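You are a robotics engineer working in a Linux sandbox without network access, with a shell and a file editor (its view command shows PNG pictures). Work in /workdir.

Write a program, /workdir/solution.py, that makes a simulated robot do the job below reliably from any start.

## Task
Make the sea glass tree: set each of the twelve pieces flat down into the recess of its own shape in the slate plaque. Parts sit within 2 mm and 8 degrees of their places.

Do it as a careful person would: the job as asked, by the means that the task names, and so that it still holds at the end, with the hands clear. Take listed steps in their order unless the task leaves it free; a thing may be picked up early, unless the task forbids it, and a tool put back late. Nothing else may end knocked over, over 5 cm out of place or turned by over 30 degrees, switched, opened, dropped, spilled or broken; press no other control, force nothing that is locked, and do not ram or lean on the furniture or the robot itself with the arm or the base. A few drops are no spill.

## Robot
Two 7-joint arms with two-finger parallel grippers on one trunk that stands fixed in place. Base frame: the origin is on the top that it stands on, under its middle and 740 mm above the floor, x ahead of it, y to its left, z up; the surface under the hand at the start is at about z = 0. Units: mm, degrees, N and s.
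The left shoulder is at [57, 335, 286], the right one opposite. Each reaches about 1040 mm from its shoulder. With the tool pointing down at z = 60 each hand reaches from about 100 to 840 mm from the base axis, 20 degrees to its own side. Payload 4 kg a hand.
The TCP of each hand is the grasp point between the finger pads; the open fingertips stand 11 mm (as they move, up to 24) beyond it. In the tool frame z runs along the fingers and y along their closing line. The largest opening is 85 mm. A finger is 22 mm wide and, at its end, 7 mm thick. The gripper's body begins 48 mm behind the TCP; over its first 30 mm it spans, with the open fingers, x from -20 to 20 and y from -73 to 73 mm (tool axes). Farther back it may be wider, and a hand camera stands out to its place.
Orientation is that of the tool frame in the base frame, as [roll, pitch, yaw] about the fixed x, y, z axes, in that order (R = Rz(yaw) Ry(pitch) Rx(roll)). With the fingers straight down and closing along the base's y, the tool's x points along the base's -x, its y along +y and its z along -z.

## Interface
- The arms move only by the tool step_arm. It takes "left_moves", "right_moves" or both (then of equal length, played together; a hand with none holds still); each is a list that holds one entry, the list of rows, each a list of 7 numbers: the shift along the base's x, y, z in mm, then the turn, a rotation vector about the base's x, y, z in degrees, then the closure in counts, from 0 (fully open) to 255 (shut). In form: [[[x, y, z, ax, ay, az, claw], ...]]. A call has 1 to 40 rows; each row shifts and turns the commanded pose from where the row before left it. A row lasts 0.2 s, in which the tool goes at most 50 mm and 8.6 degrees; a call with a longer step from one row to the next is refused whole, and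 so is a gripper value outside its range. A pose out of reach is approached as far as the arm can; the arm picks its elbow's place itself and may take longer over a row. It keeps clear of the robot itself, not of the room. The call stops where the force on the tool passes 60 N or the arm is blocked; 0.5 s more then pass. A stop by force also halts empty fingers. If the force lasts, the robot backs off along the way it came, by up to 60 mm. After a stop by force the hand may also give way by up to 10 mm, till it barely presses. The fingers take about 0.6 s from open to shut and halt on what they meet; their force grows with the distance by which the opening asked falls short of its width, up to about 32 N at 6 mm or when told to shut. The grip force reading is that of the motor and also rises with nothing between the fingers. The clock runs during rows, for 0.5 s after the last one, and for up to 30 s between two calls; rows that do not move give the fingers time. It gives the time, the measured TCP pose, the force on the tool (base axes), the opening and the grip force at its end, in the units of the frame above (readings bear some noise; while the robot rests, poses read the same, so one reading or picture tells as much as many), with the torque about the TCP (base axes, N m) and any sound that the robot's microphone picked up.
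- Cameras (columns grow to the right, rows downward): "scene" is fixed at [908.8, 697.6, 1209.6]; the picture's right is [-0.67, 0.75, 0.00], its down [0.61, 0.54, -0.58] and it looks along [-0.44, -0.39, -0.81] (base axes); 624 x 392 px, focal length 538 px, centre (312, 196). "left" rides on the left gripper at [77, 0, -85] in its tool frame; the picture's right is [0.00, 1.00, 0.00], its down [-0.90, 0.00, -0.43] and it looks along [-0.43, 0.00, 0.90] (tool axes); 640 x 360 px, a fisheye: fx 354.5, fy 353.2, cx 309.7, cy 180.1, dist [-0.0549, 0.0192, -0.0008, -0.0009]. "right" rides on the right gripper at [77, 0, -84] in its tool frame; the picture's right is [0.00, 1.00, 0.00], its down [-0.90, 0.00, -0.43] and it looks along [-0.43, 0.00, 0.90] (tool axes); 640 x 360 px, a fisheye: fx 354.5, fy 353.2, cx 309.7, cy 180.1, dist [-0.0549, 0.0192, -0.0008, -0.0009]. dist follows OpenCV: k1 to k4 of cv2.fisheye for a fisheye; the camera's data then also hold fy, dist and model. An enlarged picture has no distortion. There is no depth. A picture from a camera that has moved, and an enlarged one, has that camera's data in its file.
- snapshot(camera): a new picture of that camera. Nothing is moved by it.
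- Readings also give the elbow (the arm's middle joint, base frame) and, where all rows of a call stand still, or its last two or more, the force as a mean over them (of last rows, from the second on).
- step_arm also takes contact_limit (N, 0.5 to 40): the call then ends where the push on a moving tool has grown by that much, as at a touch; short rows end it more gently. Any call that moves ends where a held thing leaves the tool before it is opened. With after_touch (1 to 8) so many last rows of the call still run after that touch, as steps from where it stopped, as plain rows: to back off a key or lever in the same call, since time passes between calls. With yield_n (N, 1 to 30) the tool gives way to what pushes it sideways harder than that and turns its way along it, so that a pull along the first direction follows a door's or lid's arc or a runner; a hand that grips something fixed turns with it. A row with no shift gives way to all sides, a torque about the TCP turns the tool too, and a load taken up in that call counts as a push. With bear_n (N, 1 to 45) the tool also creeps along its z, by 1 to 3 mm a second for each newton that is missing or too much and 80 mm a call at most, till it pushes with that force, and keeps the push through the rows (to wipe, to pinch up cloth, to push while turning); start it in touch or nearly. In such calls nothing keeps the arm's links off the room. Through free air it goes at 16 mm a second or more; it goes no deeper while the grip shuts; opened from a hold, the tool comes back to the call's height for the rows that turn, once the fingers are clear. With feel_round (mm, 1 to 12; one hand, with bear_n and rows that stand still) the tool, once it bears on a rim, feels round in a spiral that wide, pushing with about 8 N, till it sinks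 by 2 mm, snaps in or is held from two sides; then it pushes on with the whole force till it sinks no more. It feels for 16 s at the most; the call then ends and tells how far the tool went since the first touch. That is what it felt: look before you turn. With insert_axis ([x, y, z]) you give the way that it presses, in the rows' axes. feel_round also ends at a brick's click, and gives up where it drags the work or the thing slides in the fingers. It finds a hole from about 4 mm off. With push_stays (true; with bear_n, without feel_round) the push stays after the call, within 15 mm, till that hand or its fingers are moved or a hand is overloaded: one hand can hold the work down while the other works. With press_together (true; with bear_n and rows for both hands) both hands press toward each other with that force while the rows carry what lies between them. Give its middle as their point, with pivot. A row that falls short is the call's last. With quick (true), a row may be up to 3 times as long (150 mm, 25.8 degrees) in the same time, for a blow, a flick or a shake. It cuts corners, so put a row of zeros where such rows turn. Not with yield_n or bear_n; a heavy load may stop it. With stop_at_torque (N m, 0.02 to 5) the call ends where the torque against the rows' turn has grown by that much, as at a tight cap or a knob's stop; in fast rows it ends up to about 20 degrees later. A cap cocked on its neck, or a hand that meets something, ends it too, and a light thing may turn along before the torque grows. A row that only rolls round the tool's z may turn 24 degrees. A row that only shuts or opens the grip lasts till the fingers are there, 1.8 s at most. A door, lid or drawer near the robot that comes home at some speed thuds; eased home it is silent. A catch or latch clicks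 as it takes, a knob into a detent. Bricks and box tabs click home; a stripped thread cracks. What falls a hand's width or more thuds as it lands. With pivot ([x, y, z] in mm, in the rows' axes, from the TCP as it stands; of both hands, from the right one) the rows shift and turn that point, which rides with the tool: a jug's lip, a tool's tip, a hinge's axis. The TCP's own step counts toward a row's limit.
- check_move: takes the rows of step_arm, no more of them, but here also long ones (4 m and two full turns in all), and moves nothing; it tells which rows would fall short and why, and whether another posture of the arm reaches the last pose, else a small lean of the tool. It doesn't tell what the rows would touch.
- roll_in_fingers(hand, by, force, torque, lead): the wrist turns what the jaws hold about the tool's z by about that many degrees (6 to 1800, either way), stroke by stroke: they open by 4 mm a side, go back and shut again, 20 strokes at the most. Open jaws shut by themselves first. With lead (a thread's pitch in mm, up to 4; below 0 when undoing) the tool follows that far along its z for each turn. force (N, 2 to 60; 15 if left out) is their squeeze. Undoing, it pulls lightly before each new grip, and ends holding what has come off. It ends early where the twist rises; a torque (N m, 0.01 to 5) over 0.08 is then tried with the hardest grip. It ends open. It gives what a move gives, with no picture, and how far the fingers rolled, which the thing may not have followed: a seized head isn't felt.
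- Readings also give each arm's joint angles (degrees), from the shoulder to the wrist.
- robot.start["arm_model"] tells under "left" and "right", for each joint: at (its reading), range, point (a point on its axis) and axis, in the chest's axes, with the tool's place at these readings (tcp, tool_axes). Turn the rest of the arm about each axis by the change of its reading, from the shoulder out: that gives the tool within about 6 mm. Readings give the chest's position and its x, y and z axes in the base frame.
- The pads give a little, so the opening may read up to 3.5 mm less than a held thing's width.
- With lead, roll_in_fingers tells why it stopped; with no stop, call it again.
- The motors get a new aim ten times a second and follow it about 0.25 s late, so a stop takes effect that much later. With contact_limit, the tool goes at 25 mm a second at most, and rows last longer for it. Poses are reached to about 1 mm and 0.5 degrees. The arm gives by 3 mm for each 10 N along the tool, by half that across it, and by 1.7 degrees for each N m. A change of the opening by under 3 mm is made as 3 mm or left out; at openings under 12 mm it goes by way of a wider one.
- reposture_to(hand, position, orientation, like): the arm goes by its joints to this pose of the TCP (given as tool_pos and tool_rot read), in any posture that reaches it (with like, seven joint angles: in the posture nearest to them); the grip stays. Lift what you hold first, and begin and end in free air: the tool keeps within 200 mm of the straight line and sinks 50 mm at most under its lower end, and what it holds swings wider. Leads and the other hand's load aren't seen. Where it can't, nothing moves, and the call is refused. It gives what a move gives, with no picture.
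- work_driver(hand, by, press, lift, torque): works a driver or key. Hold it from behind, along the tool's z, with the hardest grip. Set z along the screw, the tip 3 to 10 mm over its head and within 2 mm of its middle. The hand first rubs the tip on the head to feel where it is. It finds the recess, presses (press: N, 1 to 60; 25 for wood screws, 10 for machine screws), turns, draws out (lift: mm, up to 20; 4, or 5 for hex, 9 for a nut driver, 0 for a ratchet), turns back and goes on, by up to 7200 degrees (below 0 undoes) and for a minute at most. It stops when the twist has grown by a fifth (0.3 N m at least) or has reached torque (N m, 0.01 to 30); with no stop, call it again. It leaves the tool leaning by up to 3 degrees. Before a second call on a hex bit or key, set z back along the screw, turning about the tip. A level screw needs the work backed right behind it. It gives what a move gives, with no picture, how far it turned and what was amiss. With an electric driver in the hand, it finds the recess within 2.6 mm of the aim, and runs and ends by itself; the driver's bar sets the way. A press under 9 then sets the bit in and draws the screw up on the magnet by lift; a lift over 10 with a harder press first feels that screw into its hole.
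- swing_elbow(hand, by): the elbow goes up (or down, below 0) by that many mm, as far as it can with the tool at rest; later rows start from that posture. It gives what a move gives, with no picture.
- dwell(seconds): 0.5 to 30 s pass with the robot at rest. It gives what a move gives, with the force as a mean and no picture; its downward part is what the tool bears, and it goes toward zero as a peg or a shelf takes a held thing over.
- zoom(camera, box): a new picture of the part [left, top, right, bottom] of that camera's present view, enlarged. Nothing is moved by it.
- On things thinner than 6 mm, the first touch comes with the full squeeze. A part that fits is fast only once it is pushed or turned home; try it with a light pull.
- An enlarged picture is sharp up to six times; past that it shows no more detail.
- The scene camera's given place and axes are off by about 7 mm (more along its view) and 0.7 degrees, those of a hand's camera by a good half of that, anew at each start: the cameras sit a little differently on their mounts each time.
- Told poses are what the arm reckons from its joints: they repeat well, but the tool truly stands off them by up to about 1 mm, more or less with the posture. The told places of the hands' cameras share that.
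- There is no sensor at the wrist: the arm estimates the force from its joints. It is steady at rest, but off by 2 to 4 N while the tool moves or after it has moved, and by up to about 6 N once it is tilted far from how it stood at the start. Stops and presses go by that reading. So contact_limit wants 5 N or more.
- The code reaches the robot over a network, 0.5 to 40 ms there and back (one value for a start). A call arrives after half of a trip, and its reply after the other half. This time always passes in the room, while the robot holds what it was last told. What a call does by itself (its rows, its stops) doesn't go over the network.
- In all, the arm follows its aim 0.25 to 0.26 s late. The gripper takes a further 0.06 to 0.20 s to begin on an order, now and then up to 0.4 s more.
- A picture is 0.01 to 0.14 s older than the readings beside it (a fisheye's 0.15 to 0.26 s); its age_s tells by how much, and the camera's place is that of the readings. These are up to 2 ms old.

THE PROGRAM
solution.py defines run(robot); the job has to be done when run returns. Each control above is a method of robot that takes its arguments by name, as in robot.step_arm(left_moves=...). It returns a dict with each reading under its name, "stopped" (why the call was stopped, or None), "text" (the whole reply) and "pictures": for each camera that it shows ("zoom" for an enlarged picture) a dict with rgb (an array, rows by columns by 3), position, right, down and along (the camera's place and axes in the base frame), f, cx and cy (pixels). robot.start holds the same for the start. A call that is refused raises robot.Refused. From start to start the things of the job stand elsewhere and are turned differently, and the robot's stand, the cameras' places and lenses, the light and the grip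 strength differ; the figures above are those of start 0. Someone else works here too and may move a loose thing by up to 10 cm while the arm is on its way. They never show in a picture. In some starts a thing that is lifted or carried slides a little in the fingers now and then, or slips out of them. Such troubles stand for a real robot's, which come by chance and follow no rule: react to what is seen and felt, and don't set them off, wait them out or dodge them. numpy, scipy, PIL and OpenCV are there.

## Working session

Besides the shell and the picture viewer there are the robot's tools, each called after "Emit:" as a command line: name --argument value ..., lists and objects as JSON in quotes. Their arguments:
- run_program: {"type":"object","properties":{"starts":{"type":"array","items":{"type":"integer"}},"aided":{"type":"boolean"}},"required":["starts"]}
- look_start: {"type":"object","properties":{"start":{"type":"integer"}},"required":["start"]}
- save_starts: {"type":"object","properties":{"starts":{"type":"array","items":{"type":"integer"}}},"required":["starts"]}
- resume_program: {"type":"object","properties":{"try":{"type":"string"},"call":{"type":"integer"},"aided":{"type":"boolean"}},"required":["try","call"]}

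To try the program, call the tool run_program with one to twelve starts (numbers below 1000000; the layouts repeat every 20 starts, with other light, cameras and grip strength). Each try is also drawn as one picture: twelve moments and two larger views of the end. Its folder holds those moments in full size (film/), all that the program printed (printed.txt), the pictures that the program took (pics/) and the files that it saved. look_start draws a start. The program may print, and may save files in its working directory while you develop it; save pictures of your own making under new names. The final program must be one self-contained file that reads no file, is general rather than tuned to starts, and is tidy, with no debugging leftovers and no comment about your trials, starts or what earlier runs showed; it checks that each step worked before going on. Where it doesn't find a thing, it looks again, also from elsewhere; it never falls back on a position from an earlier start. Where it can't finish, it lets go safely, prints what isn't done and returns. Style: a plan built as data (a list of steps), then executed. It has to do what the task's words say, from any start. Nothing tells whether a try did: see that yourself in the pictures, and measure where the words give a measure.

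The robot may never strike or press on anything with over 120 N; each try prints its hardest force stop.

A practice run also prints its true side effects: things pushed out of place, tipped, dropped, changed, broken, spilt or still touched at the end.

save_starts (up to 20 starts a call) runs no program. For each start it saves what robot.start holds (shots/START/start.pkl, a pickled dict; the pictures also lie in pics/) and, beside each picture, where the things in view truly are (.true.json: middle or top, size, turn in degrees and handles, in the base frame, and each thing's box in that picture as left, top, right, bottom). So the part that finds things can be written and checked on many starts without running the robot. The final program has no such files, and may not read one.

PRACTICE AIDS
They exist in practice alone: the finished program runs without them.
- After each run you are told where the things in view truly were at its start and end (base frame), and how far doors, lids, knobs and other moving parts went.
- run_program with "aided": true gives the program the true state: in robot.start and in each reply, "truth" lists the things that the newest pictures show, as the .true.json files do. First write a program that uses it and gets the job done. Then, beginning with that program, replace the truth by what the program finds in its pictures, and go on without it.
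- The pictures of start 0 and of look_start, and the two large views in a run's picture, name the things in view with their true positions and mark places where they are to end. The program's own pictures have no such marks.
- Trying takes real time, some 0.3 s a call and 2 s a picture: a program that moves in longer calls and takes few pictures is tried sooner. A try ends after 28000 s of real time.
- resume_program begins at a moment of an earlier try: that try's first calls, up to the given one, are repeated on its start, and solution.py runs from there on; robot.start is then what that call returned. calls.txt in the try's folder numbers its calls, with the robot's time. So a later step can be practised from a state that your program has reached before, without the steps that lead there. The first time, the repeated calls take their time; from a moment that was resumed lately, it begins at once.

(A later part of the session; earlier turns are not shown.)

```bash
cd /workdir; ls; cat build.sh; wc -l src/*.py; cat src/70_job.py
```

```text
build.sh
dev
pics
runs
shots
solution.py
src
start0
tr.py
tr2.py
#!/bin/sh
cd /workdir; cat src/*.py | sed -e :a -e '/^\n*$/{$d;N;ba' -e '}' > dev/prog.py
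   27 src/00_head.py
   88 src/10_geom.py
  190 src/20_things.py
  448 src/30_vision.py
   96 src/35_chart.py
  245 src/40_arm.py
   91 src/50_grasps.py
  260 src/60_scene.py
  528 src/70_job.py
 1973 total
# ---------------------------------------------------------------- the job

# Where the left camera is put to search the table, what it looks at, and its roll.
STATIONS = (((170, 150, 440), (290, 150, 0), 0), ((330, -20, 420), (330, 130, 0), 90),
            ((500, 300, 440), (390, 300, 0), 180))
FURTHER_STATIONS = (((400, 560, 420), (330, 440, 0), 180), ((330, 330, 400), (170, 360, 0), 180),
                    ((300, 60, 400), (160, 60, 0), 180), ((450, 200, 400), (560, 200, 0), 0))
CLOSE_UP = 235      # mm from which a piece is looked at
TOLERANCE = 1.8     # mm by which a piece may be seen off its place
STEPS_PER_PIECE, ROUNDS = 20, 6


@dataclass
class Step:
    """A method of the job, and what it is called with."""
    action: str
    arguments: tuple = ()

    def __str__(self):
        names = [argument.name for argument in self.arguments if isinstance(argument, (Arm, Piece))]
        return self.action.replace("_", " ") + (f" ({', '.join(names)})" if names else "")


class Job:
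    def __init__(self, robot):
        self.arms = [Arm(robot, side) for side in SIDES]
        self.failures = (Trouble, robot.Refused, ValueError, IndexError, cv2.error)
        self.scene = Scene()
        self.reviewed = False   # whether all pieces were seen in their recesses at the end
        self.sightings = []     # (colour, point) not yet looked at closely
        self.last_seen = {}     # where each missing piece was last known to be
        self.tried = {piece: [] for piece in PIECES}    # (arm, its frame, tool pose) of each try

    def attempt(self, step):
        """Carries out a step; tells whether it worked."""
        try:
            getattr(self, step.action)(*step.arguments)
            return True
        except self.failures as trouble:
            print(f"{step}: {trouble}")
        for arm in self.arms:
            self.notice_loss(arm)
        return False

    # ------------------------------------------------------------ moving

    def other(self, arm):
        return self.arms[arm is self.arms[0]]

    def travel(self, arm, goal, then=(), alone=True):
        """Takes a hand to a goal; unless they are to meet, the other hand gives way first."""
        if alone:
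            self.park(self.other(arm))
        obstacles = ROBOT_FEET + self.other(arm).solids()
        for via in (None, goal, arm.home):
            if via is not None:
                arm.swing_over(via)
            path = arm.route(goal, then, obstacles)
            if path is not None:
                try:
                    arm.follow(path)
                finally:
                    self.check_grip(arm)
                if via is not None or not arm.is_cramped():
                    return
        raise OutOfReach(f"the {arm.name} finds no way to {goal[:3, 3].round()}")

    def park(self, arm):
        if not arm.is_parked():
            self.travel(arm, arm.parking, alone=False)

    def first_reached(self, arm, goals):
        """Travels to the first of some (goal, then) that can be reached; tells which."""
        for i, (goal, then) in enumerate(goals):
            try:
                self.travel(arm, goal, then)
                return i
            except OutOfReach:
                continue
        raise OutOfReach(f"the {arm.name} reaches none of its poses")

    # ------------------------------------------------------------ looking

    def tour(self, stations):
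        """Wide views from these stations and their mirror images, with the arm that took each."""
        views = []
        for arm in sorted(self.arms, key=Arm.is_parked):
            if arm.piece is None:
                arm.set_opening(WIDEST)
            for position, target, roll in stations:
                position, target = np.multiply((position, target), (1, arm.sign, 1))
                try:
                    self.travel(arm, camera_pose(position, target - position, roll * arm.sign))
                except OutOfReach:
                    continue
                for column in (190, 430):
                    views.append((arm, arm.zoom(np.array([column, 180]), 180)))
                    views[-1][1].screens += ROBOT_FEET + self.other(arm).solids()
        if len(views) < 4:
            raise Trouble("the arms reach too few places to look from")
        return views

    def survey(self):
        """Finds the plaque and the boards, and notes where things of the pieces' colours show."""
        scene = self.scene
        tour = self.tour(STATIONS)
        views = [view for _, view in tour]
        scene.table, plaque, boards = spot_furniture(views)
        if scene.plaque is None:
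            scene.plaque = self.calibrate(plaque)
            for arm, view in tour:
                view.camera = view.told @ arm.correction
        else:
            self.relocate(plaque)
        scene.boards = [fit_board(views, board).frame for board in boards]
        self.note_colours(views)

    def calibrate(self, plaque):
        """Finds how each camera sits on its hand, from all-round views of the plaque."""
        sights = []
        for arm in self.arms[::-1]:
            for _ in zip(range(7), self.circle(arm, plaque[:3, 3], 315, turning=True)):
                view = arm.look(plaque[:3, 3], 270)
                rough = fit_plaque([view], plaque, PIECES, reaches=(12, 10, 8, 5, 3),
                                   freedom=UNTILTED)
                fit = fit_plaque([view], rough.frame, PIECES, freedom=FREE)
                if fit.error < PASSABLE and fit.seen > 0.5:
                    sights.append((arm, view.told, inverse(view.told) @ fit.frame))
                if sum(sight[0] is arm for sight in sights) == 4:
                    break
        if any(sum(sight[0] is arm for sight in sights) < 2 for arm in self.arms):
            raise Trouble("the plaque is not where it seemed to be")

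        def unpack(values):
            corrections = nudged(np.eye(4), values[:12].reshape(2, 6))
            x, y, yaw = values[12:]
            return dict(zip(self.arms, corrections)), nudged(plaque, (x, y, 0, 0, 0, yaw))

        def misfits(values):
            corrections, frame = unpack(values)
            errors = [difference(frame, told @ corrections[arm] @ seen)
                      for arm, told, seen in sights]
            return np.r_[np.ravel(np.divide(errors, (0.4, 0.4, 0.4, 0.15, 0.15, 0.08))),
                         values[:12] / np.tile((4, 4, 4, 0.5, 0.5, 0.5), 2)]

        solution = least_squares(misfits, np.zeros(15), loss="soft_l1", f_scale=2)
        corrections, plaque = unpack(solution.x)
        for arm in self.arms:
            arm.correction = corrections[arm]
        return plaque

    def relocate(self, plaque):
        """Measures the plaque again from close by, and notes its place if it has moved."""
        scene, middle = self.scene, plaque[:3, 3]
        arm = self.looker(middle)
        views = [arm.look(middle, 270) for _ in zip(range(3), self.circle(arm, middle, 315))]
        fit = fit_plaque(views, plaque, PIECES, scene.seated, reaches=(8, 5, 3, 2, 1.5))
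        if fit.seen > 0.4 and not near(fit.frame, scene.plaque, 1.5, 0.6):
            scene.plaque = fit.frame

    def note_colours(self, views, wary=True):
        """Notes where the missing pieces' colours show; if wary, not in the tinted recesses."""
        scene = self.scene
        ground = np.dstack([GRID, np.zeros(GRID.shape[:2])])
        weight = scene.table * np.where(wary & (scene.supports()[1].outside(ground) < 0), 0.12, 1)
        for solid in scene.pieces():
            weight[norm(GRID - solid.middle[:2]) < 24] = 0
        self.sightings = []
        for colour, strength in spot_colours(views, 20).items():
            count = sum(piece.colour == colour for piece in self.missing())
            places = peaks(strength * weight, count + (3 if wary else 7))
            self.sightings += [(colour, np.r_[place, 20.0]) for place in places]

    def missing(self):
        known = {*self.scene.loose, *self.scene.seated, *(arm.piece for arm in self.arms)}
        return [piece for piece in PIECES if piece not in known]

    def circle(self, arm, point, distance, turning=False):
        """Takes the camera round a point, to as new a direction as can be had at each yield."""
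        if arm.piece is None:
            arm.set_opening(WIDEST)
        tools, sights, costs = viewpoints(arm, point, ROBOT_FEET + [TABLE], distance)
        last_joints = np.nan_to_num(joint_angles(arm.side, tools)[:, 6])
        while np.isfinite(costs).any():
            effort = np.max([norm(tools[:, :3, 3] - arm.tool[:3, 3]) / 230,
                             angle(tools[:, :3, 2], arm.tool[:3, 2]) / 42,
                             np.abs(last_joints - arm.joints[6]) / 42], 0)
            best = np.argmin(costs + effort * (0.3 if turning else 0.7))
            costs[best] = np.inf
            try:
                self.travel(arm, tools[best])
            except OutOfReach:
                costs += 3 * (np.abs(tools - tools[best])[:, :3, :3].max((1, 2)) < 0.6)
                continue
            costs += np.maximum(60 - angle(sights, sights[best]), 0) / 6
            if turning:
                costs += np.maximum(100 - np.abs(last_joints - last_joints[best]), 0) / 12
            yield

    def looker(self, point):
        """The arm that is best placed to look at a point."""

        def merit(arm):
            choice = len(viewpoints(arm, point, ROBOT_FEET + [TABLE], CLOSE_UP)[0])
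            own_side = arm.sign * (point - self.scene.plaque[:3, 3])[1]
            return min(choice, 90) + 0.1 * own_side - 8 * arm.is_parked()

        return max(self.arms, key=merit)

    def inspect(self, colour, point):
        """Looks closely at a point for a missing piece of this colour, and notes how it lies."""
        scene, arm = self.scene, self.looker(point)
        pieces = [piece for piece in self.missing() if piece.colour == colour]
        views, best = [], None
        for _ in zip(range(6), self.circle(arm, point, CLOSE_UP)):
            views.append(arm.look(point, 100))
            if len(views) < 3:
                continue
            for piece in pieces:
                away = norm((scene.seat_of(piece)[:3, 3] - point)[:2])
                if away < 20 and norm(scene.offset_in_recess(views, piece)) < TOLERANCE:
                    scene.seated.add(piece)
                    return
            known = scene.pieces()
            fits = [fit for fit in recognise(views, pieces, point, scene.supports(), known)
                    if all(solid.outside(fit.frame[:3, 3]) > 0 for solid in known)]
            if not fits or (len(views) > 3 and fits[0].doubt > 0.45):
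                return
            best, *others = fits
            rivals = [fit.doubt for fit in others
                      if fit.piece is not best.piece or not near(fit.frame, best.frame, 3, 12)]
            if best.error < SURE and 1.25 * best.doubt < min(rivals, default=1):
                break
        if best and best.error < PASSABLE:
            scene.loose[best.piece] = best.frame

    def identify(self):
        """Looks closely at the sightings, the strongest of each colour first."""
        while True:
            wanted = [piece.colour for piece in self.missing()]
            batch = [sighting for colour in set(wanted) for sighting in
                     [s for s in self.sightings if s[0] == colour][:wanted.count(colour)]]
            if not batch:
                return
            self.sightings = [s for s in self.sightings if not any(s is taken for taken in batch)]
            sign = -1 if self.arms[1].is_parked() else 1
            for colour, point in sorted(batch, key=lambda sighting: sign * sighting[1][1]):
                self.inspect(colour, point)

    def find(self, piece):
        """Looks for a piece: where it last was, then all over the table, then from elsewhere."""
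        if piece in self.last_seen:
            self.inspect(piece.colour, self.last_seen.pop(piece))
        if piece in self.missing():
            self.survey()
            self.identify()
        if piece in self.missing():
            views = [view for _, view in self.tour(STATIONS + FURTHER_STATIONS)]
            self.note_colours(views, wary=False)
            self.identify()
        if piece in self.missing():
            raise Trouble("it is nowhere to be seen")

    def lose(self, piece, point):
        self.scene.loose.pop(piece, None)
        self.scene.seated.discard(piece)
        self.last_seen[piece] = np.r_[point[:2], 20.0]

    def notice_loss(self, arm):
        """Tells whether a held piece has left the fingers, and notes where."""
        lost = arm.piece is not None and arm.width < 6
        if lost:
            self.lose(arm.piece, arm.tool[:3, 3])
            arm.piece = None
        return lost

    def check_grip(self, arm):
        if self.notice_loss(arm):
            raise Trouble("it has slipped out of the fingers")

    def measure_grip(self, arm, view=None):
        """Finds how the piece sits in the fingers."""
        self.check_grip(arm)
        piece, expected = arm.piece, arm.held_frame()
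        view = view or arm.look(expected[:3, 3], 70)
        fit = fit_held(view, piece, expected, arm.tool, (3, 0.3, 0.35, 0.3, 1.5, 6))
        if fit.error > PASSABLE:
            raise Trouble("it is not seen clearly in the fingers")
        arm.note_grip(fit.frame)

    def review(self):
        """Looks at the seated pieces from three sides; any doubtful one is looked at closely."""
        scene = self.scene
        arm = self.looker(scene.plaque[:3, 3])
        seats = {piece: scene.seat_of(piece) for piece in scene.seated}
        views = {piece: [] for piece in seats}
        for _ in zip(range(3), self.circle(arm, scene.plaque[:3, 3], 380)):
            for piece, seat in seats.items():
                views[piece].append(arm.look(seat[:3, 3], 80))
        offsets = {piece: scene.offset_in_recess(views[piece], piece) for piece in seats}
        common = np.median([(0, 0)] + [off for off in offsets.values() if norm(off) < 3], 0)
        for piece, seat in seats.items():
            if norm(offsets[piece] - common) > TOLERANCE:
                self.lose(piece, seat[:3, 3])
                self.inspect(piece.colour, self.last_seen.pop(piece))
        self.reviewed = len(scene.seated) == len(PIECES)

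    # ------------------------------------------------------------ handling

    def close_on(self, arm, piece, grasp):
        arm.open_to(0)
        if not -3 < arm.width - grasp.widths[0] < 2.5:
            arm.open_to(max(arm.width, grasp.widths[0]) + 2 * APPROACH_GAP)
            raise Trouble("the fingers did not close on it as planned")
        arm.piece, arm.grasp = piece, grasp

    def let_go(self, arm):
        """Opens the fingers a little and draws the hand back."""
        arm.piece = None
        arm.open_to(arm.width + 0.5 + 2 * RELEASE_GAP)
        arm.follow([backed(arm.tool, 12), backed(arm.tool, HOVER)])

    def pick(self, arm, piece, grasp):
        scene = self.scene
        frame, obstacles = scene.loose[piece], scene.obstacles(piece)
        tool = frame @ grasp.tools[0]
        self.tried[piece].append((arm, frame, tool))
        gaps = [gap for gap in (4, 5, 6)
                if clearance(tool[None], grasp.boxes(gap), obstacles)[0] > 2.5]
        arm.set_opening(grasp.widths[0] + 2 * max(gaps, default=APPROACH_GAP))
        self.travel(arm, backed(tool, HOVER), [tool, shifted(tool, Z * HOVER)])
        freedom = RESTING if abs(frame[2, 2]) > 0.9995 else np.array([2, 2, 0.3, 0.5, 0.5, 3])
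        fit = fit_piece([arm.look(frame[:3, 3], 75)], piece, frame, obstacles[1:], freedom=freedom)
        self.lose(piece, frame[:3, 3])
        if fit.error > PASSABLE or not near(fit.frame, frame, 4, 8):
            raise Trouble("it no longer lies as it did")
        tool = fit.frame @ grasp.tools[0]
        reach = tip_depth(grasp.widths[0]) - apply(inverse(grasp.tools[0]), piece.skin)[:, 2].min()
        arm.settle(backed(tool, min(reach + 4, 20)))
        try:
            if arm.feel(tool) > 2.5:
                raise Trouble("a finger met something on the way down")
            self.close_on(arm, piece, grasp)
        except Trouble:
            arm.follow([backed(arm.tool, HOVER)])
            raise
        arm.rise(HOVER)
        self.measure_grip(arm)

    def drag(self, arm, piece, tool, slide):
        """Slides a piece into the open under the shut fingertips."""
        frame = self.scene.loose[piece]
        self.tried[piece].append((arm, frame, tool))
        arm.set_opening(0)
        self.travel(arm, backed(tool, HOVER), [tool, shifted(tool, slide)])
        arm.settle(backed(tool, 5))
        self.lose(piece, frame[:3, 3] + slide)
        if arm.feel(backed(tool, -4)) < 6:
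            rows = arm.still(3) + arm.rows([shifted(arm.tool, slide)], 3, 2) + arm.still(2)
            arm.play(rows, bear_n=PRESS)
        arm.follow([backed(arm.tool, HOVER)])

    def seat(self, arm):
        """Sets the held piece into its recess, looking at both before each try."""
        scene, piece = self.scene, arm.piece
        goal = scene.seat_of(piece) @ arm.grasp.tools[0]
        self.travel(arm, shifted(goal, Z * HOVER), [goal])
        for aside in ((0, 0), (0, 0), (1.3, 0), (-1.3, 0), (0, 1.3), (0, -1.3)):
            view = arm.look((scene.seat_of(piece) + arm.held_frame())[:3, 3] / 2, 115)
            self.measure_grip(arm, view)
            if not np.isfinite(scene.seat_costs(arm, piece, arm.grasp)[0]):
                raise Trouble("it has shifted in the fingers")
            empty = [other for other in PIECES if other not in scene.seated]
            screens = scene.pieces() + [piece.solid(arm.held_frame())]
            plaque = fit_plaque([view], scene.plaque, empty, solids=screens,
                                freedom=np.array([3, 3, 0.5, 0.05, 0.05, 0.5]))
            seat = plaque.frame @ piece.seat
            if plaque.error > PASSABLE or not near(seat, scene.seat_of(piece), 4, 2):
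                self.empty_hands()
                self.survey()
                raise Trouble("the plaque is not seen where it was")
            drop = drop_heights(seat, arm.grasp, PLAQUE_SIZE[2])[0]
            goal = shifted(seat @ arm.grasp.tools[0], (*aside, max(drop, 0.3)))
            rim = PLAQUE_SIZE[2] - RECESS_FLOOR - max(drop, 0.3)
            arm.settle(shifted(goal, Z * (rim + 2.5)))
            if arm.feel(goal) < rim - 2.4:
                break
            arm.follow([shifted(goal, Z * HOVER)])
        else:
            raise Trouble("it does not go into its recess")
        self.check_grip(arm)
        self.let_go(arm)
        screens = scene.supports()[1:2] + scene.pieces()
        fit = fit_piece([arm.look(seat[:3, 3], 70)], piece, seat, screens, freedom=LEVEL)
        if fit.error < SURE and near(fit.frame, seat, TOLERANCE, 6):
            scene.seated.add(piece)
        else:
            self.lose(piece, seat[:3, 3])

    def lay_down(self, arm):
        """Lays the held piece on a free part of a board."""
        piece, spots = arm.piece, self.scene.free_spots(arm)
        goals = [shifted(spot @ arm.grasp.tools[0], 0.4 * Z) for spot in spots]
        best = self.first_reached(arm, [(shifted(goal, 14 * Z), [goal]) for goal in goals])
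        arm.feel(goals[best])
        self.lose(piece, spots[best][:3, 3])
        self.let_go(arm)
        resting = resting_pose(piece, spots[best], self.scene.supports())
        if resting is not None:
            view = arm.look(resting[:3, 3], 75)
            fit = fit_piece([view], piece, resting, self.scene.pieces(), freedom=RESTING)
            if fit.error < SURE:
                self.scene.loose[piece] = fit.frame

    def lower(self, arm):
        """Lowers the held piece right where it is till it touches, and lets go."""
        arm.feel(shifted(arm.tool, -Z * arm.tool[2, 3]))
        self.lose(arm.piece, arm.tool[:3, 3])
        self.let_go(arm)

    def hand_over(self, giver, taking):
        """Passes the held piece to the other hand, which takes it from its upper side."""
        taker, piece = self.other(giver), giver.piece
        frames = meeting_frames(giver, taker, taking)
        taker.set_opening(taking.widths[0] + 2 * APPROACH_GAP)
        for frame in frames:
            give, take = frame @ giver.grasp.tools[0], frame @ taking.tools[0]
            try:
                self.travel(giver, give, [backed(give, 2 * HOVER)])
                self.travel(taker, backed(take, 2 * HOVER), [take], alone=False)
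                break
            except OutOfReach:
                continue
        else:
            raise Trouble("the hands find no way to meet")
        try:
            self.measure_grip(giver)
            frame = giver.held_frame()
            taker.follow([backed(frame @ taking.tools[0], HOVER)])
            view = taker.look(frame[:3, 3], 75)
            view.screens += giver.solids()[:7]
            fit = fit_held(view, piece, frame, giver.tool, (1.5, 1, 1.5, 0.5, 2, 0.5))
            if fit.error > PASSABLE:
                raise Trouble("the other hand does not see it clearly")
            if not near(fit.frame, frame, 5, 5):
                giver.note_grip(fit.frame)
                raise Trouble("it has shifted in the fingers")
            take = fit.frame @ taking.tools[0]
            taker.settle(backed(take, 16))
            if taker.feel(take) > 2:
                raise Trouble("the other hand met something on its way")
            self.close_on(taker, piece, taking)
        except Trouble:
            taker.follow([backed(taker.tool, 2 * HOVER)])
            raise
        self.let_go(giver)
        giver.follow([backed(giver.tool, HOVER)])
        self.measure_grip(taker)

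    # ------------------------------------------------------------ deciding

    def next_step(self, piece, failed):
        """The step that brings a piece nearer to its recess; just failed ones count for less."""
        scene = self.scene
        arm = next((arm for arm in self.arms if arm.piece is piece), None)
        if arm is None and piece not in scene.loose:
            return Step("find", (piece,))
        if arm is None:
            _, arm, grasp = scene.best_pick(self.arms, piece, self.tried[piece])
            if arm is None or failed[-2:] == ["pick", "pick"]:
                drag = scene.best_drag(self.arms, piece, self.tried[piece])
                if drag:
                    return Step("drag", drag)
            return arm and Step("pick", (arm, piece, grasp))
        options = [(scene.seat_costs(arm, piece, arm.grasp)[0] - 1, Step("seat", (arm,))),
                   (min(lay_costs(arm.grasp)[0], 30), Step("lay_down", (arm,)))]
        if options[0][0] > HANDOVER_COST:
            takings, costs = scene.takings(self.other(arm), piece)
            costs = scene.handovers(arm.grasp, takings, costs)
            options.append((costs.min(), Step("hand_over", (arm, takings[costs.argmin()]))))
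        return min(options, key=lambda option: option[0] + 5 * failed.count(option[1].action))[1]

    def place(self, piece):
        """Brings one piece into its recess, by as many steps as that takes."""
        failed = []
        for _ in range(STEPS_PER_PIECE):
            if piece in self.scene.seated or "find" in failed or len(failed) > 3:
                break
            step = self.next_step(piece, failed)
            if step is None:
                raise Trouble("the fingers cannot get at it")
            failed = [] if self.attempt(step) else failed + [step.action]
        self.empty_hands()

    def empty_hands(self):
        for arm in self.arms:
            for action in ("lay_down", "lay_down", "lower"):
                if arm.piece is not None:
                    self.attempt(Step(action, (arm,)))

    def plan(self):
        """The steps that are still to do; the pieces that lie face up go first."""
        scene = self.scene
        if not scene.boards:
            return [Step("survey"), Step("identify")]

        def order(piece):
            frame = scene.loose.get(piece, FLIPPED)
            return frame[2, 2] < 0.99, frame[1, 3]

        pieces = sorted((piece for piece in PIECES if piece not in scene.seated), key=order)
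        steps = [Step("place", (piece,)) for piece in pieces]
        return steps if self.reviewed else steps + [Step("review")]


def run(robot):
    job = Job(robot)
    for _ in range(ROUNDS):
        for step in job.plan():
            job.attempt(step)
    job.attempt(Step("empty_hands"))
    undone = [piece.name for piece in PIECES if piece not in job.scene.seated]
    if undone:
        print("Not in its recess: " + ", ".join(undone))
    elif not job.reviewed:
        print("All twelve pieces were set in, but the last check of them is not done.")
    else:
        print("All twelve pieces sit in their recesses.")
```

```bash
cd /workdir; cat src/00_head.py src/40_arm.py; cat dev/ed.py; cat dev/devsol.py
```

```text
"""Sea glass tree: sets twelve glass pieces into their recesses in a slate plaque.

Units are mm, degrees and N; poses are 4x4 matrices in the robot's base frame.
"""
import contextlib
import functools
import itertools
import warnings
from dataclasses import dataclass

import cv2
import numpy as np
from scipy import ndimage
from scipy.optimize import least_squares
from scipy.spatial.transform import Rotation

warnings.filterwarnings("ignore", message="Gimbal lock")


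class Trouble(Exception):
    """A step did not work out."""


class OutOfReach(Trouble):
    """An arm did not get to where it was sent."""


# ---------------------------------------------------------------- arms

SIDES = {"left": 1, "right": -1}
SHOULDER = np.array([60, 330, 286.0])
UPPER_ARM, FOREARM, WRIST_TO_TCP = 420.8, 314.3, 309.5
JOINT_LOW = np.array([-175, -126, -175, 15, -175, -117, -175.0])
JOINT_HIGH = np.array([175, 126, 175, 145, 175, 117, 175.0])
TOOL_DOWN = np.diag([-1.0, 1.0, -1.0])
ROWS_PER_CALL = 40
SHUT, WIDEST = 255, 85.3
TRAVEL_HEIGHT = 75      # of the hand's lowest point: over everything on the table
SWING_HEIGHT = 220      # of the TCP where the arm moves by its joints
TOUCH = 7               # N: the push at which a guarded move ends
PRESS = 8               # N: the push under which a piece is dragged

# A hand's camera in the tool frame, and its fisheye lens.
MOUNT = pose((77.5, 0, -84.3), np.array([(0, 1, 0), (-0.9025, 0, -0.4307), (-0.4307, 0, 0.9025)]).T)
LENS_FOCAL, LENS_CENTRE, LENS_SIZE = 354.0, np.array([309.7, 180.1]), np.array([640, 360])


def joint_angles(side, tools, swivel=0.0):
    """Joint angles for tool poses with the elbow swivelled from upright; NaN out of reach."""
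    sign = SIDES[side]
    rotation = tools[..., :3, :3]
    line = tools[..., :3, 3] - WRIST_TO_TCP * rotation[..., 2] - SHOULDER * (1, sign, 1)
    length, along = norm(line)[..., None], unit(line)
    cos = (UPPER_ARM ** 2 + length ** 2 - FOREARM ** 2) / (2 * UPPER_ARM * length)
    up = unit(Z - along[..., 2:] * along)
    out = np.cos(np.radians(swivel)) * up + np.sin(np.radians(swivel)) * np.cross(along, up)
    upper = unit(cos * along + np.sqrt(np.maximum(1 - cos ** 2, 0)) * out)
    frame, angles = np.eye(3), []
    for link in (upper, unit(line - UPPER_ARM * upper), rotation[..., 2]):
        local = np.einsum("...ji,...j->...i", frame, link)
        angles += [np.degrees(np.arctan2(local[..., 1], local[..., 0])), angle(local, Z)]
        frame = frame @ turn(Z, angles[-2]) @ turn(Y, angles[-1])
    local = np.einsum("...ji,...j->...i", frame, -rotation[..., 0])
    angles.append(np.degrees(np.arctan2(local[..., 1], local[..., 0])))
    angles = np.stack(angles, -1) * (-sign, 1, sign, 1, sign, 1, sign)
    return np.where(np.abs(cos) < 1, angles, np.nan)


def postures(side, tools):
    """Some postures for each tool pose, and how many degrees each has to spare, up to 25."""
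    swivels = (0, -25, 25, -50, 50)
    angles = np.array([joint_angles(side, tools, swivel) for swivel in swivels])
    room = np.nan_to_num(np.minimum(angles - JOINT_LOW, JOINT_HIGH - angles).min(-1), nan=-90)
    return angles, (np.minimum(room, 25).T - np.abs(swivels) / 5).T


def comfort(side, tools):
    return postures(side, tools)[1].max(0)


def leg(start, end, laps=0):
    """Waypoints along a straight line, with so many extra laps about the tool's axis."""
    tip = swing(start[:3, 2], end[:3, 2])
    rest = (turn(tip) @ start[:3, :3]).T @ end[:3, :3]
    roll = yaw_of(rest) + 360 * laps
    count = int(max(np.hypot(norm(tip), roll) / 33, norm((end - start)[:3, 3]) / 135)) + 1
    share = np.arange(1, count + 1) / count
    return list(pose(start[:3, 3] + share[:, None] * (end - start)[:3, 3],
                     turn(tip, share) @ start[:3, :3] @ turn(Z, roll * share)))


def refined(start, path):
    return np.array([nudged(a, difference(a, b) * share)
                     for a, b in zip([start] + path, path) for share in (0.25, 0.5, 0.75, 1)])


def camera_pose(position, axis, roll):
    """The tool poses that put a hand's camera at these places, looking along these axes."""
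    looking_down = turn(Z, roll) @ np.array([(0, 1, 0), (1, 0, 0), (0, 0, -1.0)]).T
    return pose(position, turn(swing(-Z, axis)) @ looking_down) @ inverse(MOUNT)


class Arm:
    """One arm with its gripper and camera."""

    def __init__(self, robot, side):
        self.robot, self.side, self.sign, self.name = robot, side, SIDES[side], side + " arm"
        self.claw = 0
        self.correction = np.eye(4)     # from the camera's told pose to its true one
        self.piece = self.grasp = None  # what the hand holds, and how
        self.home = pose((440, 300 * self.sign, 220), turn(Z, 180) @ TOOL_DOWN)
        self.parking = pose((330, 660 * self.sign, 250), turn(Z, 180 + 50 * self.sign) @ TOOL_DOWN)
        self.read(robot.start)

    def read(self, reply):
        side = self.side
        rotation = Rotation.from_euler("xyz", reply[side + "_tool_rot"], degrees=True)
        self.tool = pose(reply[side + "_tool_pos"], rotation.as_matrix())
        self.width = reply[side + "_gripper_width"]
        self.joints = np.array(reply[side + "_joint angles"])

    def solids(self):
        return hand_solids(self.tool, self.width)

    def is_parked(self):
        return near(self.tool, self.parking, 20, 15)

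    def is_cramped(self):
        """Whether the shoulder is bent over backwards, which leaves the arm little room."""
        return self.joints[1] < -12

    def held_frame(self):
        return self.tool @ inverse(self.grasp.tools[0])

    def note_grip(self, frame):
        """Notes that the held piece is in this frame."""
        tool = inverse(frame) @ self.tool
        self.grasp = Grasps(tool[None], np.array([self.width + 0.2]), self.grasp.flaws)

    def look(self, point, span):
        """An enlarged picture of about span mm around a point."""
        local = apply(inverse(self.tool @ MOUNT @ self.correction), [point])[0]
        off_axis = np.radians(angle(local, Z))
        pixel = LENS_CENTRE + LENS_FOCAL * off_axis * (1 - 0.05 * off_axis ** 2) * unit(local[:2])
        return self.zoom(pixel, min(LENS_FOCAL * span / 2 / norm(local), LENS_SIZE[1] / 2))

    def zoom(self, pixel, half):
        pixel = np.clip(pixel, half, LENS_SIZE - half)
        box = np.clip(np.r_[pixel - half, pixel + half], 0, np.tile(LENS_SIZE, 2))
        picture = self.robot.zoom(camera=self.side, box=box.tolist())["pictures"]["zoom"]
        return View(picture, self.correction, self.solids()[:7])

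    def rows(self, path, mm, degrees):
        """Rows from where the tool is through the waypoints, rounded as the controller does."""
        rows, now = [], self.tool
        for end in path:
            change = difference(now, end)
            count = int(np.ceil(max(norm(change[:3]) / mm, norm(change[3:]) / degrees) - 1e-3))
            for left in range(count, 0, -1):
                change = difference(now, end) / left
                change = np.r_[change[:3].round(1), change[3:].round(2)]
                rows.append([*change.tolist(), self.claw])
                now = nudged(now, change)
        return rows

    def still(self, count):
        return [[0.0] * 6 + [self.claw]] * count

    def play(self, rows, **options):
        """Runs rows; tells whether they all ran, without a touch or a block."""
        for first in range(0, len(rows), ROWS_PER_CALL):
            moves = {self.side + "_moves": [rows[first:first + ROWS_PER_CALL]]}
            reply = self.robot.step_arm(**moves, **options)
            self.read(reply)
            if reply["stopped"]:
                return False
        return True

    def follow(self, path, mm=46):
        """Moves through waypoints and comes to rest."""
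        ran = self.play(self.rows(path, mm, 8.4) + self.still(3))
        if not (ran and near(self.tool, path[-1], 6, 3)):
            raise OutOfReach(f"the {self.name} stopped short")

    def settle(self, goal):
        """Moves to a pose nearby and corrects what the arm misses it by."""
        self.follow([goal], mm=20)
        for _ in range(2):
            if not near(self.tool, goal, 0.45, 0.4):
                self.play(self.rows([goal], 20, 8.4) + self.still(1))

    def feel(self, goal):
        """Moves slowly till the goal or a touch; tells how many mm were left to go."""
        way = unit((goal - self.tool)[:3, 3])
        self.play(self.rows([goal], 3, 2) + self.still(1), contact_limit=TOUCH)
        return float((goal - self.tool)[:3, 3] @ way)

    def reaches(self, path):
        rows = self.rows(path, 2000, 60) or self.still(1)
        try:
            reply = self.robot.check_move(**{self.side + "_moves": [rows]})
        except self.robot.Refused:
            return False
        return "fall short" not in reply["text"]

    def ways(self, start, end, last_joint=0.0):
        """The two ways round from start to end, the one that spares the last joint first."""

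        def twist(way):
            last = joint_angles(self.side, np.r_[[start], refined(start, way)])[:, 6]
            last = np.unwrap(np.r_[last_joint, last[np.isfinite(last)]], period=360)
            return max(abs(last[-1]), 170) + len(way) / 10

        shortest = sorted((leg(start, end, laps) for laps in (-1, 0, 1)), key=len)[:2]
        return sorted(shortest, key=twist)

    def route(self, goal, then, obstacles):
        """Waypoints over the things on the table to a goal, from which the arm can go on
        through the poses in then; None if there are none."""
        boxes = hand_boxes(10, WIDEST)

        def raised(tool):
            return shifted(tool, Z * max(TRAVEL_HEIGHT - lowest(tool, boxes), 0))

        rise, over = raised(self.tool), raised(goal)
        middles = self.ways(rise, over, self.joints[6])
        for way in self.ways(rise, self.home, self.joints[6]):
            middles.append(way + self.ways(self.home, over)[0])
        for middle in middles:
            middle = [raised(tool) for tool in middle]
            own = hand_boxes(self.width, max(self.width, WIDEST - self.claw / 3))
            if (clearance(refined(rise, middle), own, obstacles).min() > 1
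                    and self.reaches([rise, *middle, goal, *then])):
                return [rise, *middle, goal]
        return None

    def rise(self, by):
        """Goes straight up; where the robot's own body is in the way, outward as well."""
        start, place = self.tool, self.tool[:3, 3]
        foot = min(ROBOT_FEET, key=lambda foot: foot.outside(place))
        for aside in (0, 30, 70):
            goal = shifted(start, by * Z + aside * unit((place - foot.middle) * (1, 1, 0)))
            ran = self.play(self.rows([goal], 20, 8.4) + self.still(3))
            if not ran or near(self.tool, goal, 6, 3):
                return

    def swing_over(self, goal):
        """Goes by the joints to high above a goal, into the posture that suits the goal best."""
        there = shifted(goal, Z * max(SWING_HEIGHT - goal[2, 3], 0))
        angles, room = postures(self.side, goal)
        if room.max() < 0 or comfort(self.side, there) < 0:
            return
        self.rise(max(SWING_HEIGHT - self.tool[2, 3], 0))
        if lowest(self.tool, hand_boxes(10, WIDEST)) < TRAVEL_HEIGHT + 50:
            return
        orientation = Rotation.from_matrix(there[:3, :3]).as_euler("xyz", degrees=True)
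        with contextlib.suppress(self.robot.Refused):
            if self.is_cramped():
                self.read(self.robot.swing_elbow(hand=self.side, by=400))
            self.read(self.robot.reposture_to(hand=self.side, position=there[:3, 3].tolist(),
                                              orientation=orientation.tolist(),
                                              like=angles[room.argmax()].tolist()))

    def set_opening(self, width):
        """Sets the opening that the next rows ask for."""
        self.claw = int(np.clip(round((WIDEST - width) * 3), 0, SHUT))

    def open_to(self, width):
        self.set_opening(width)
        self.play(self.still(4))


def sub(f,*pairs):
    f='/workdir/src/'+[n for n in __import__('os').listdir('/workdir/src') if n.startswith(f)][0]
    s=open(f).read()
    for a,b in zip(pairs[::2],pairs[1::2]):
        if isinstance(a,tuple):
            i=s.index(a[0]); j=s.index(a[1],i+1) if a[1] else len(s); s=s[:i]+b+s[j:]
        else:
            assert s.count(a)==1,(s.count(a),a); s=s.replace(a,b)
    open(f,'w').write(s)
import sys; sys.path.insert(0,'/workdir/dev')
from tracer import run
```

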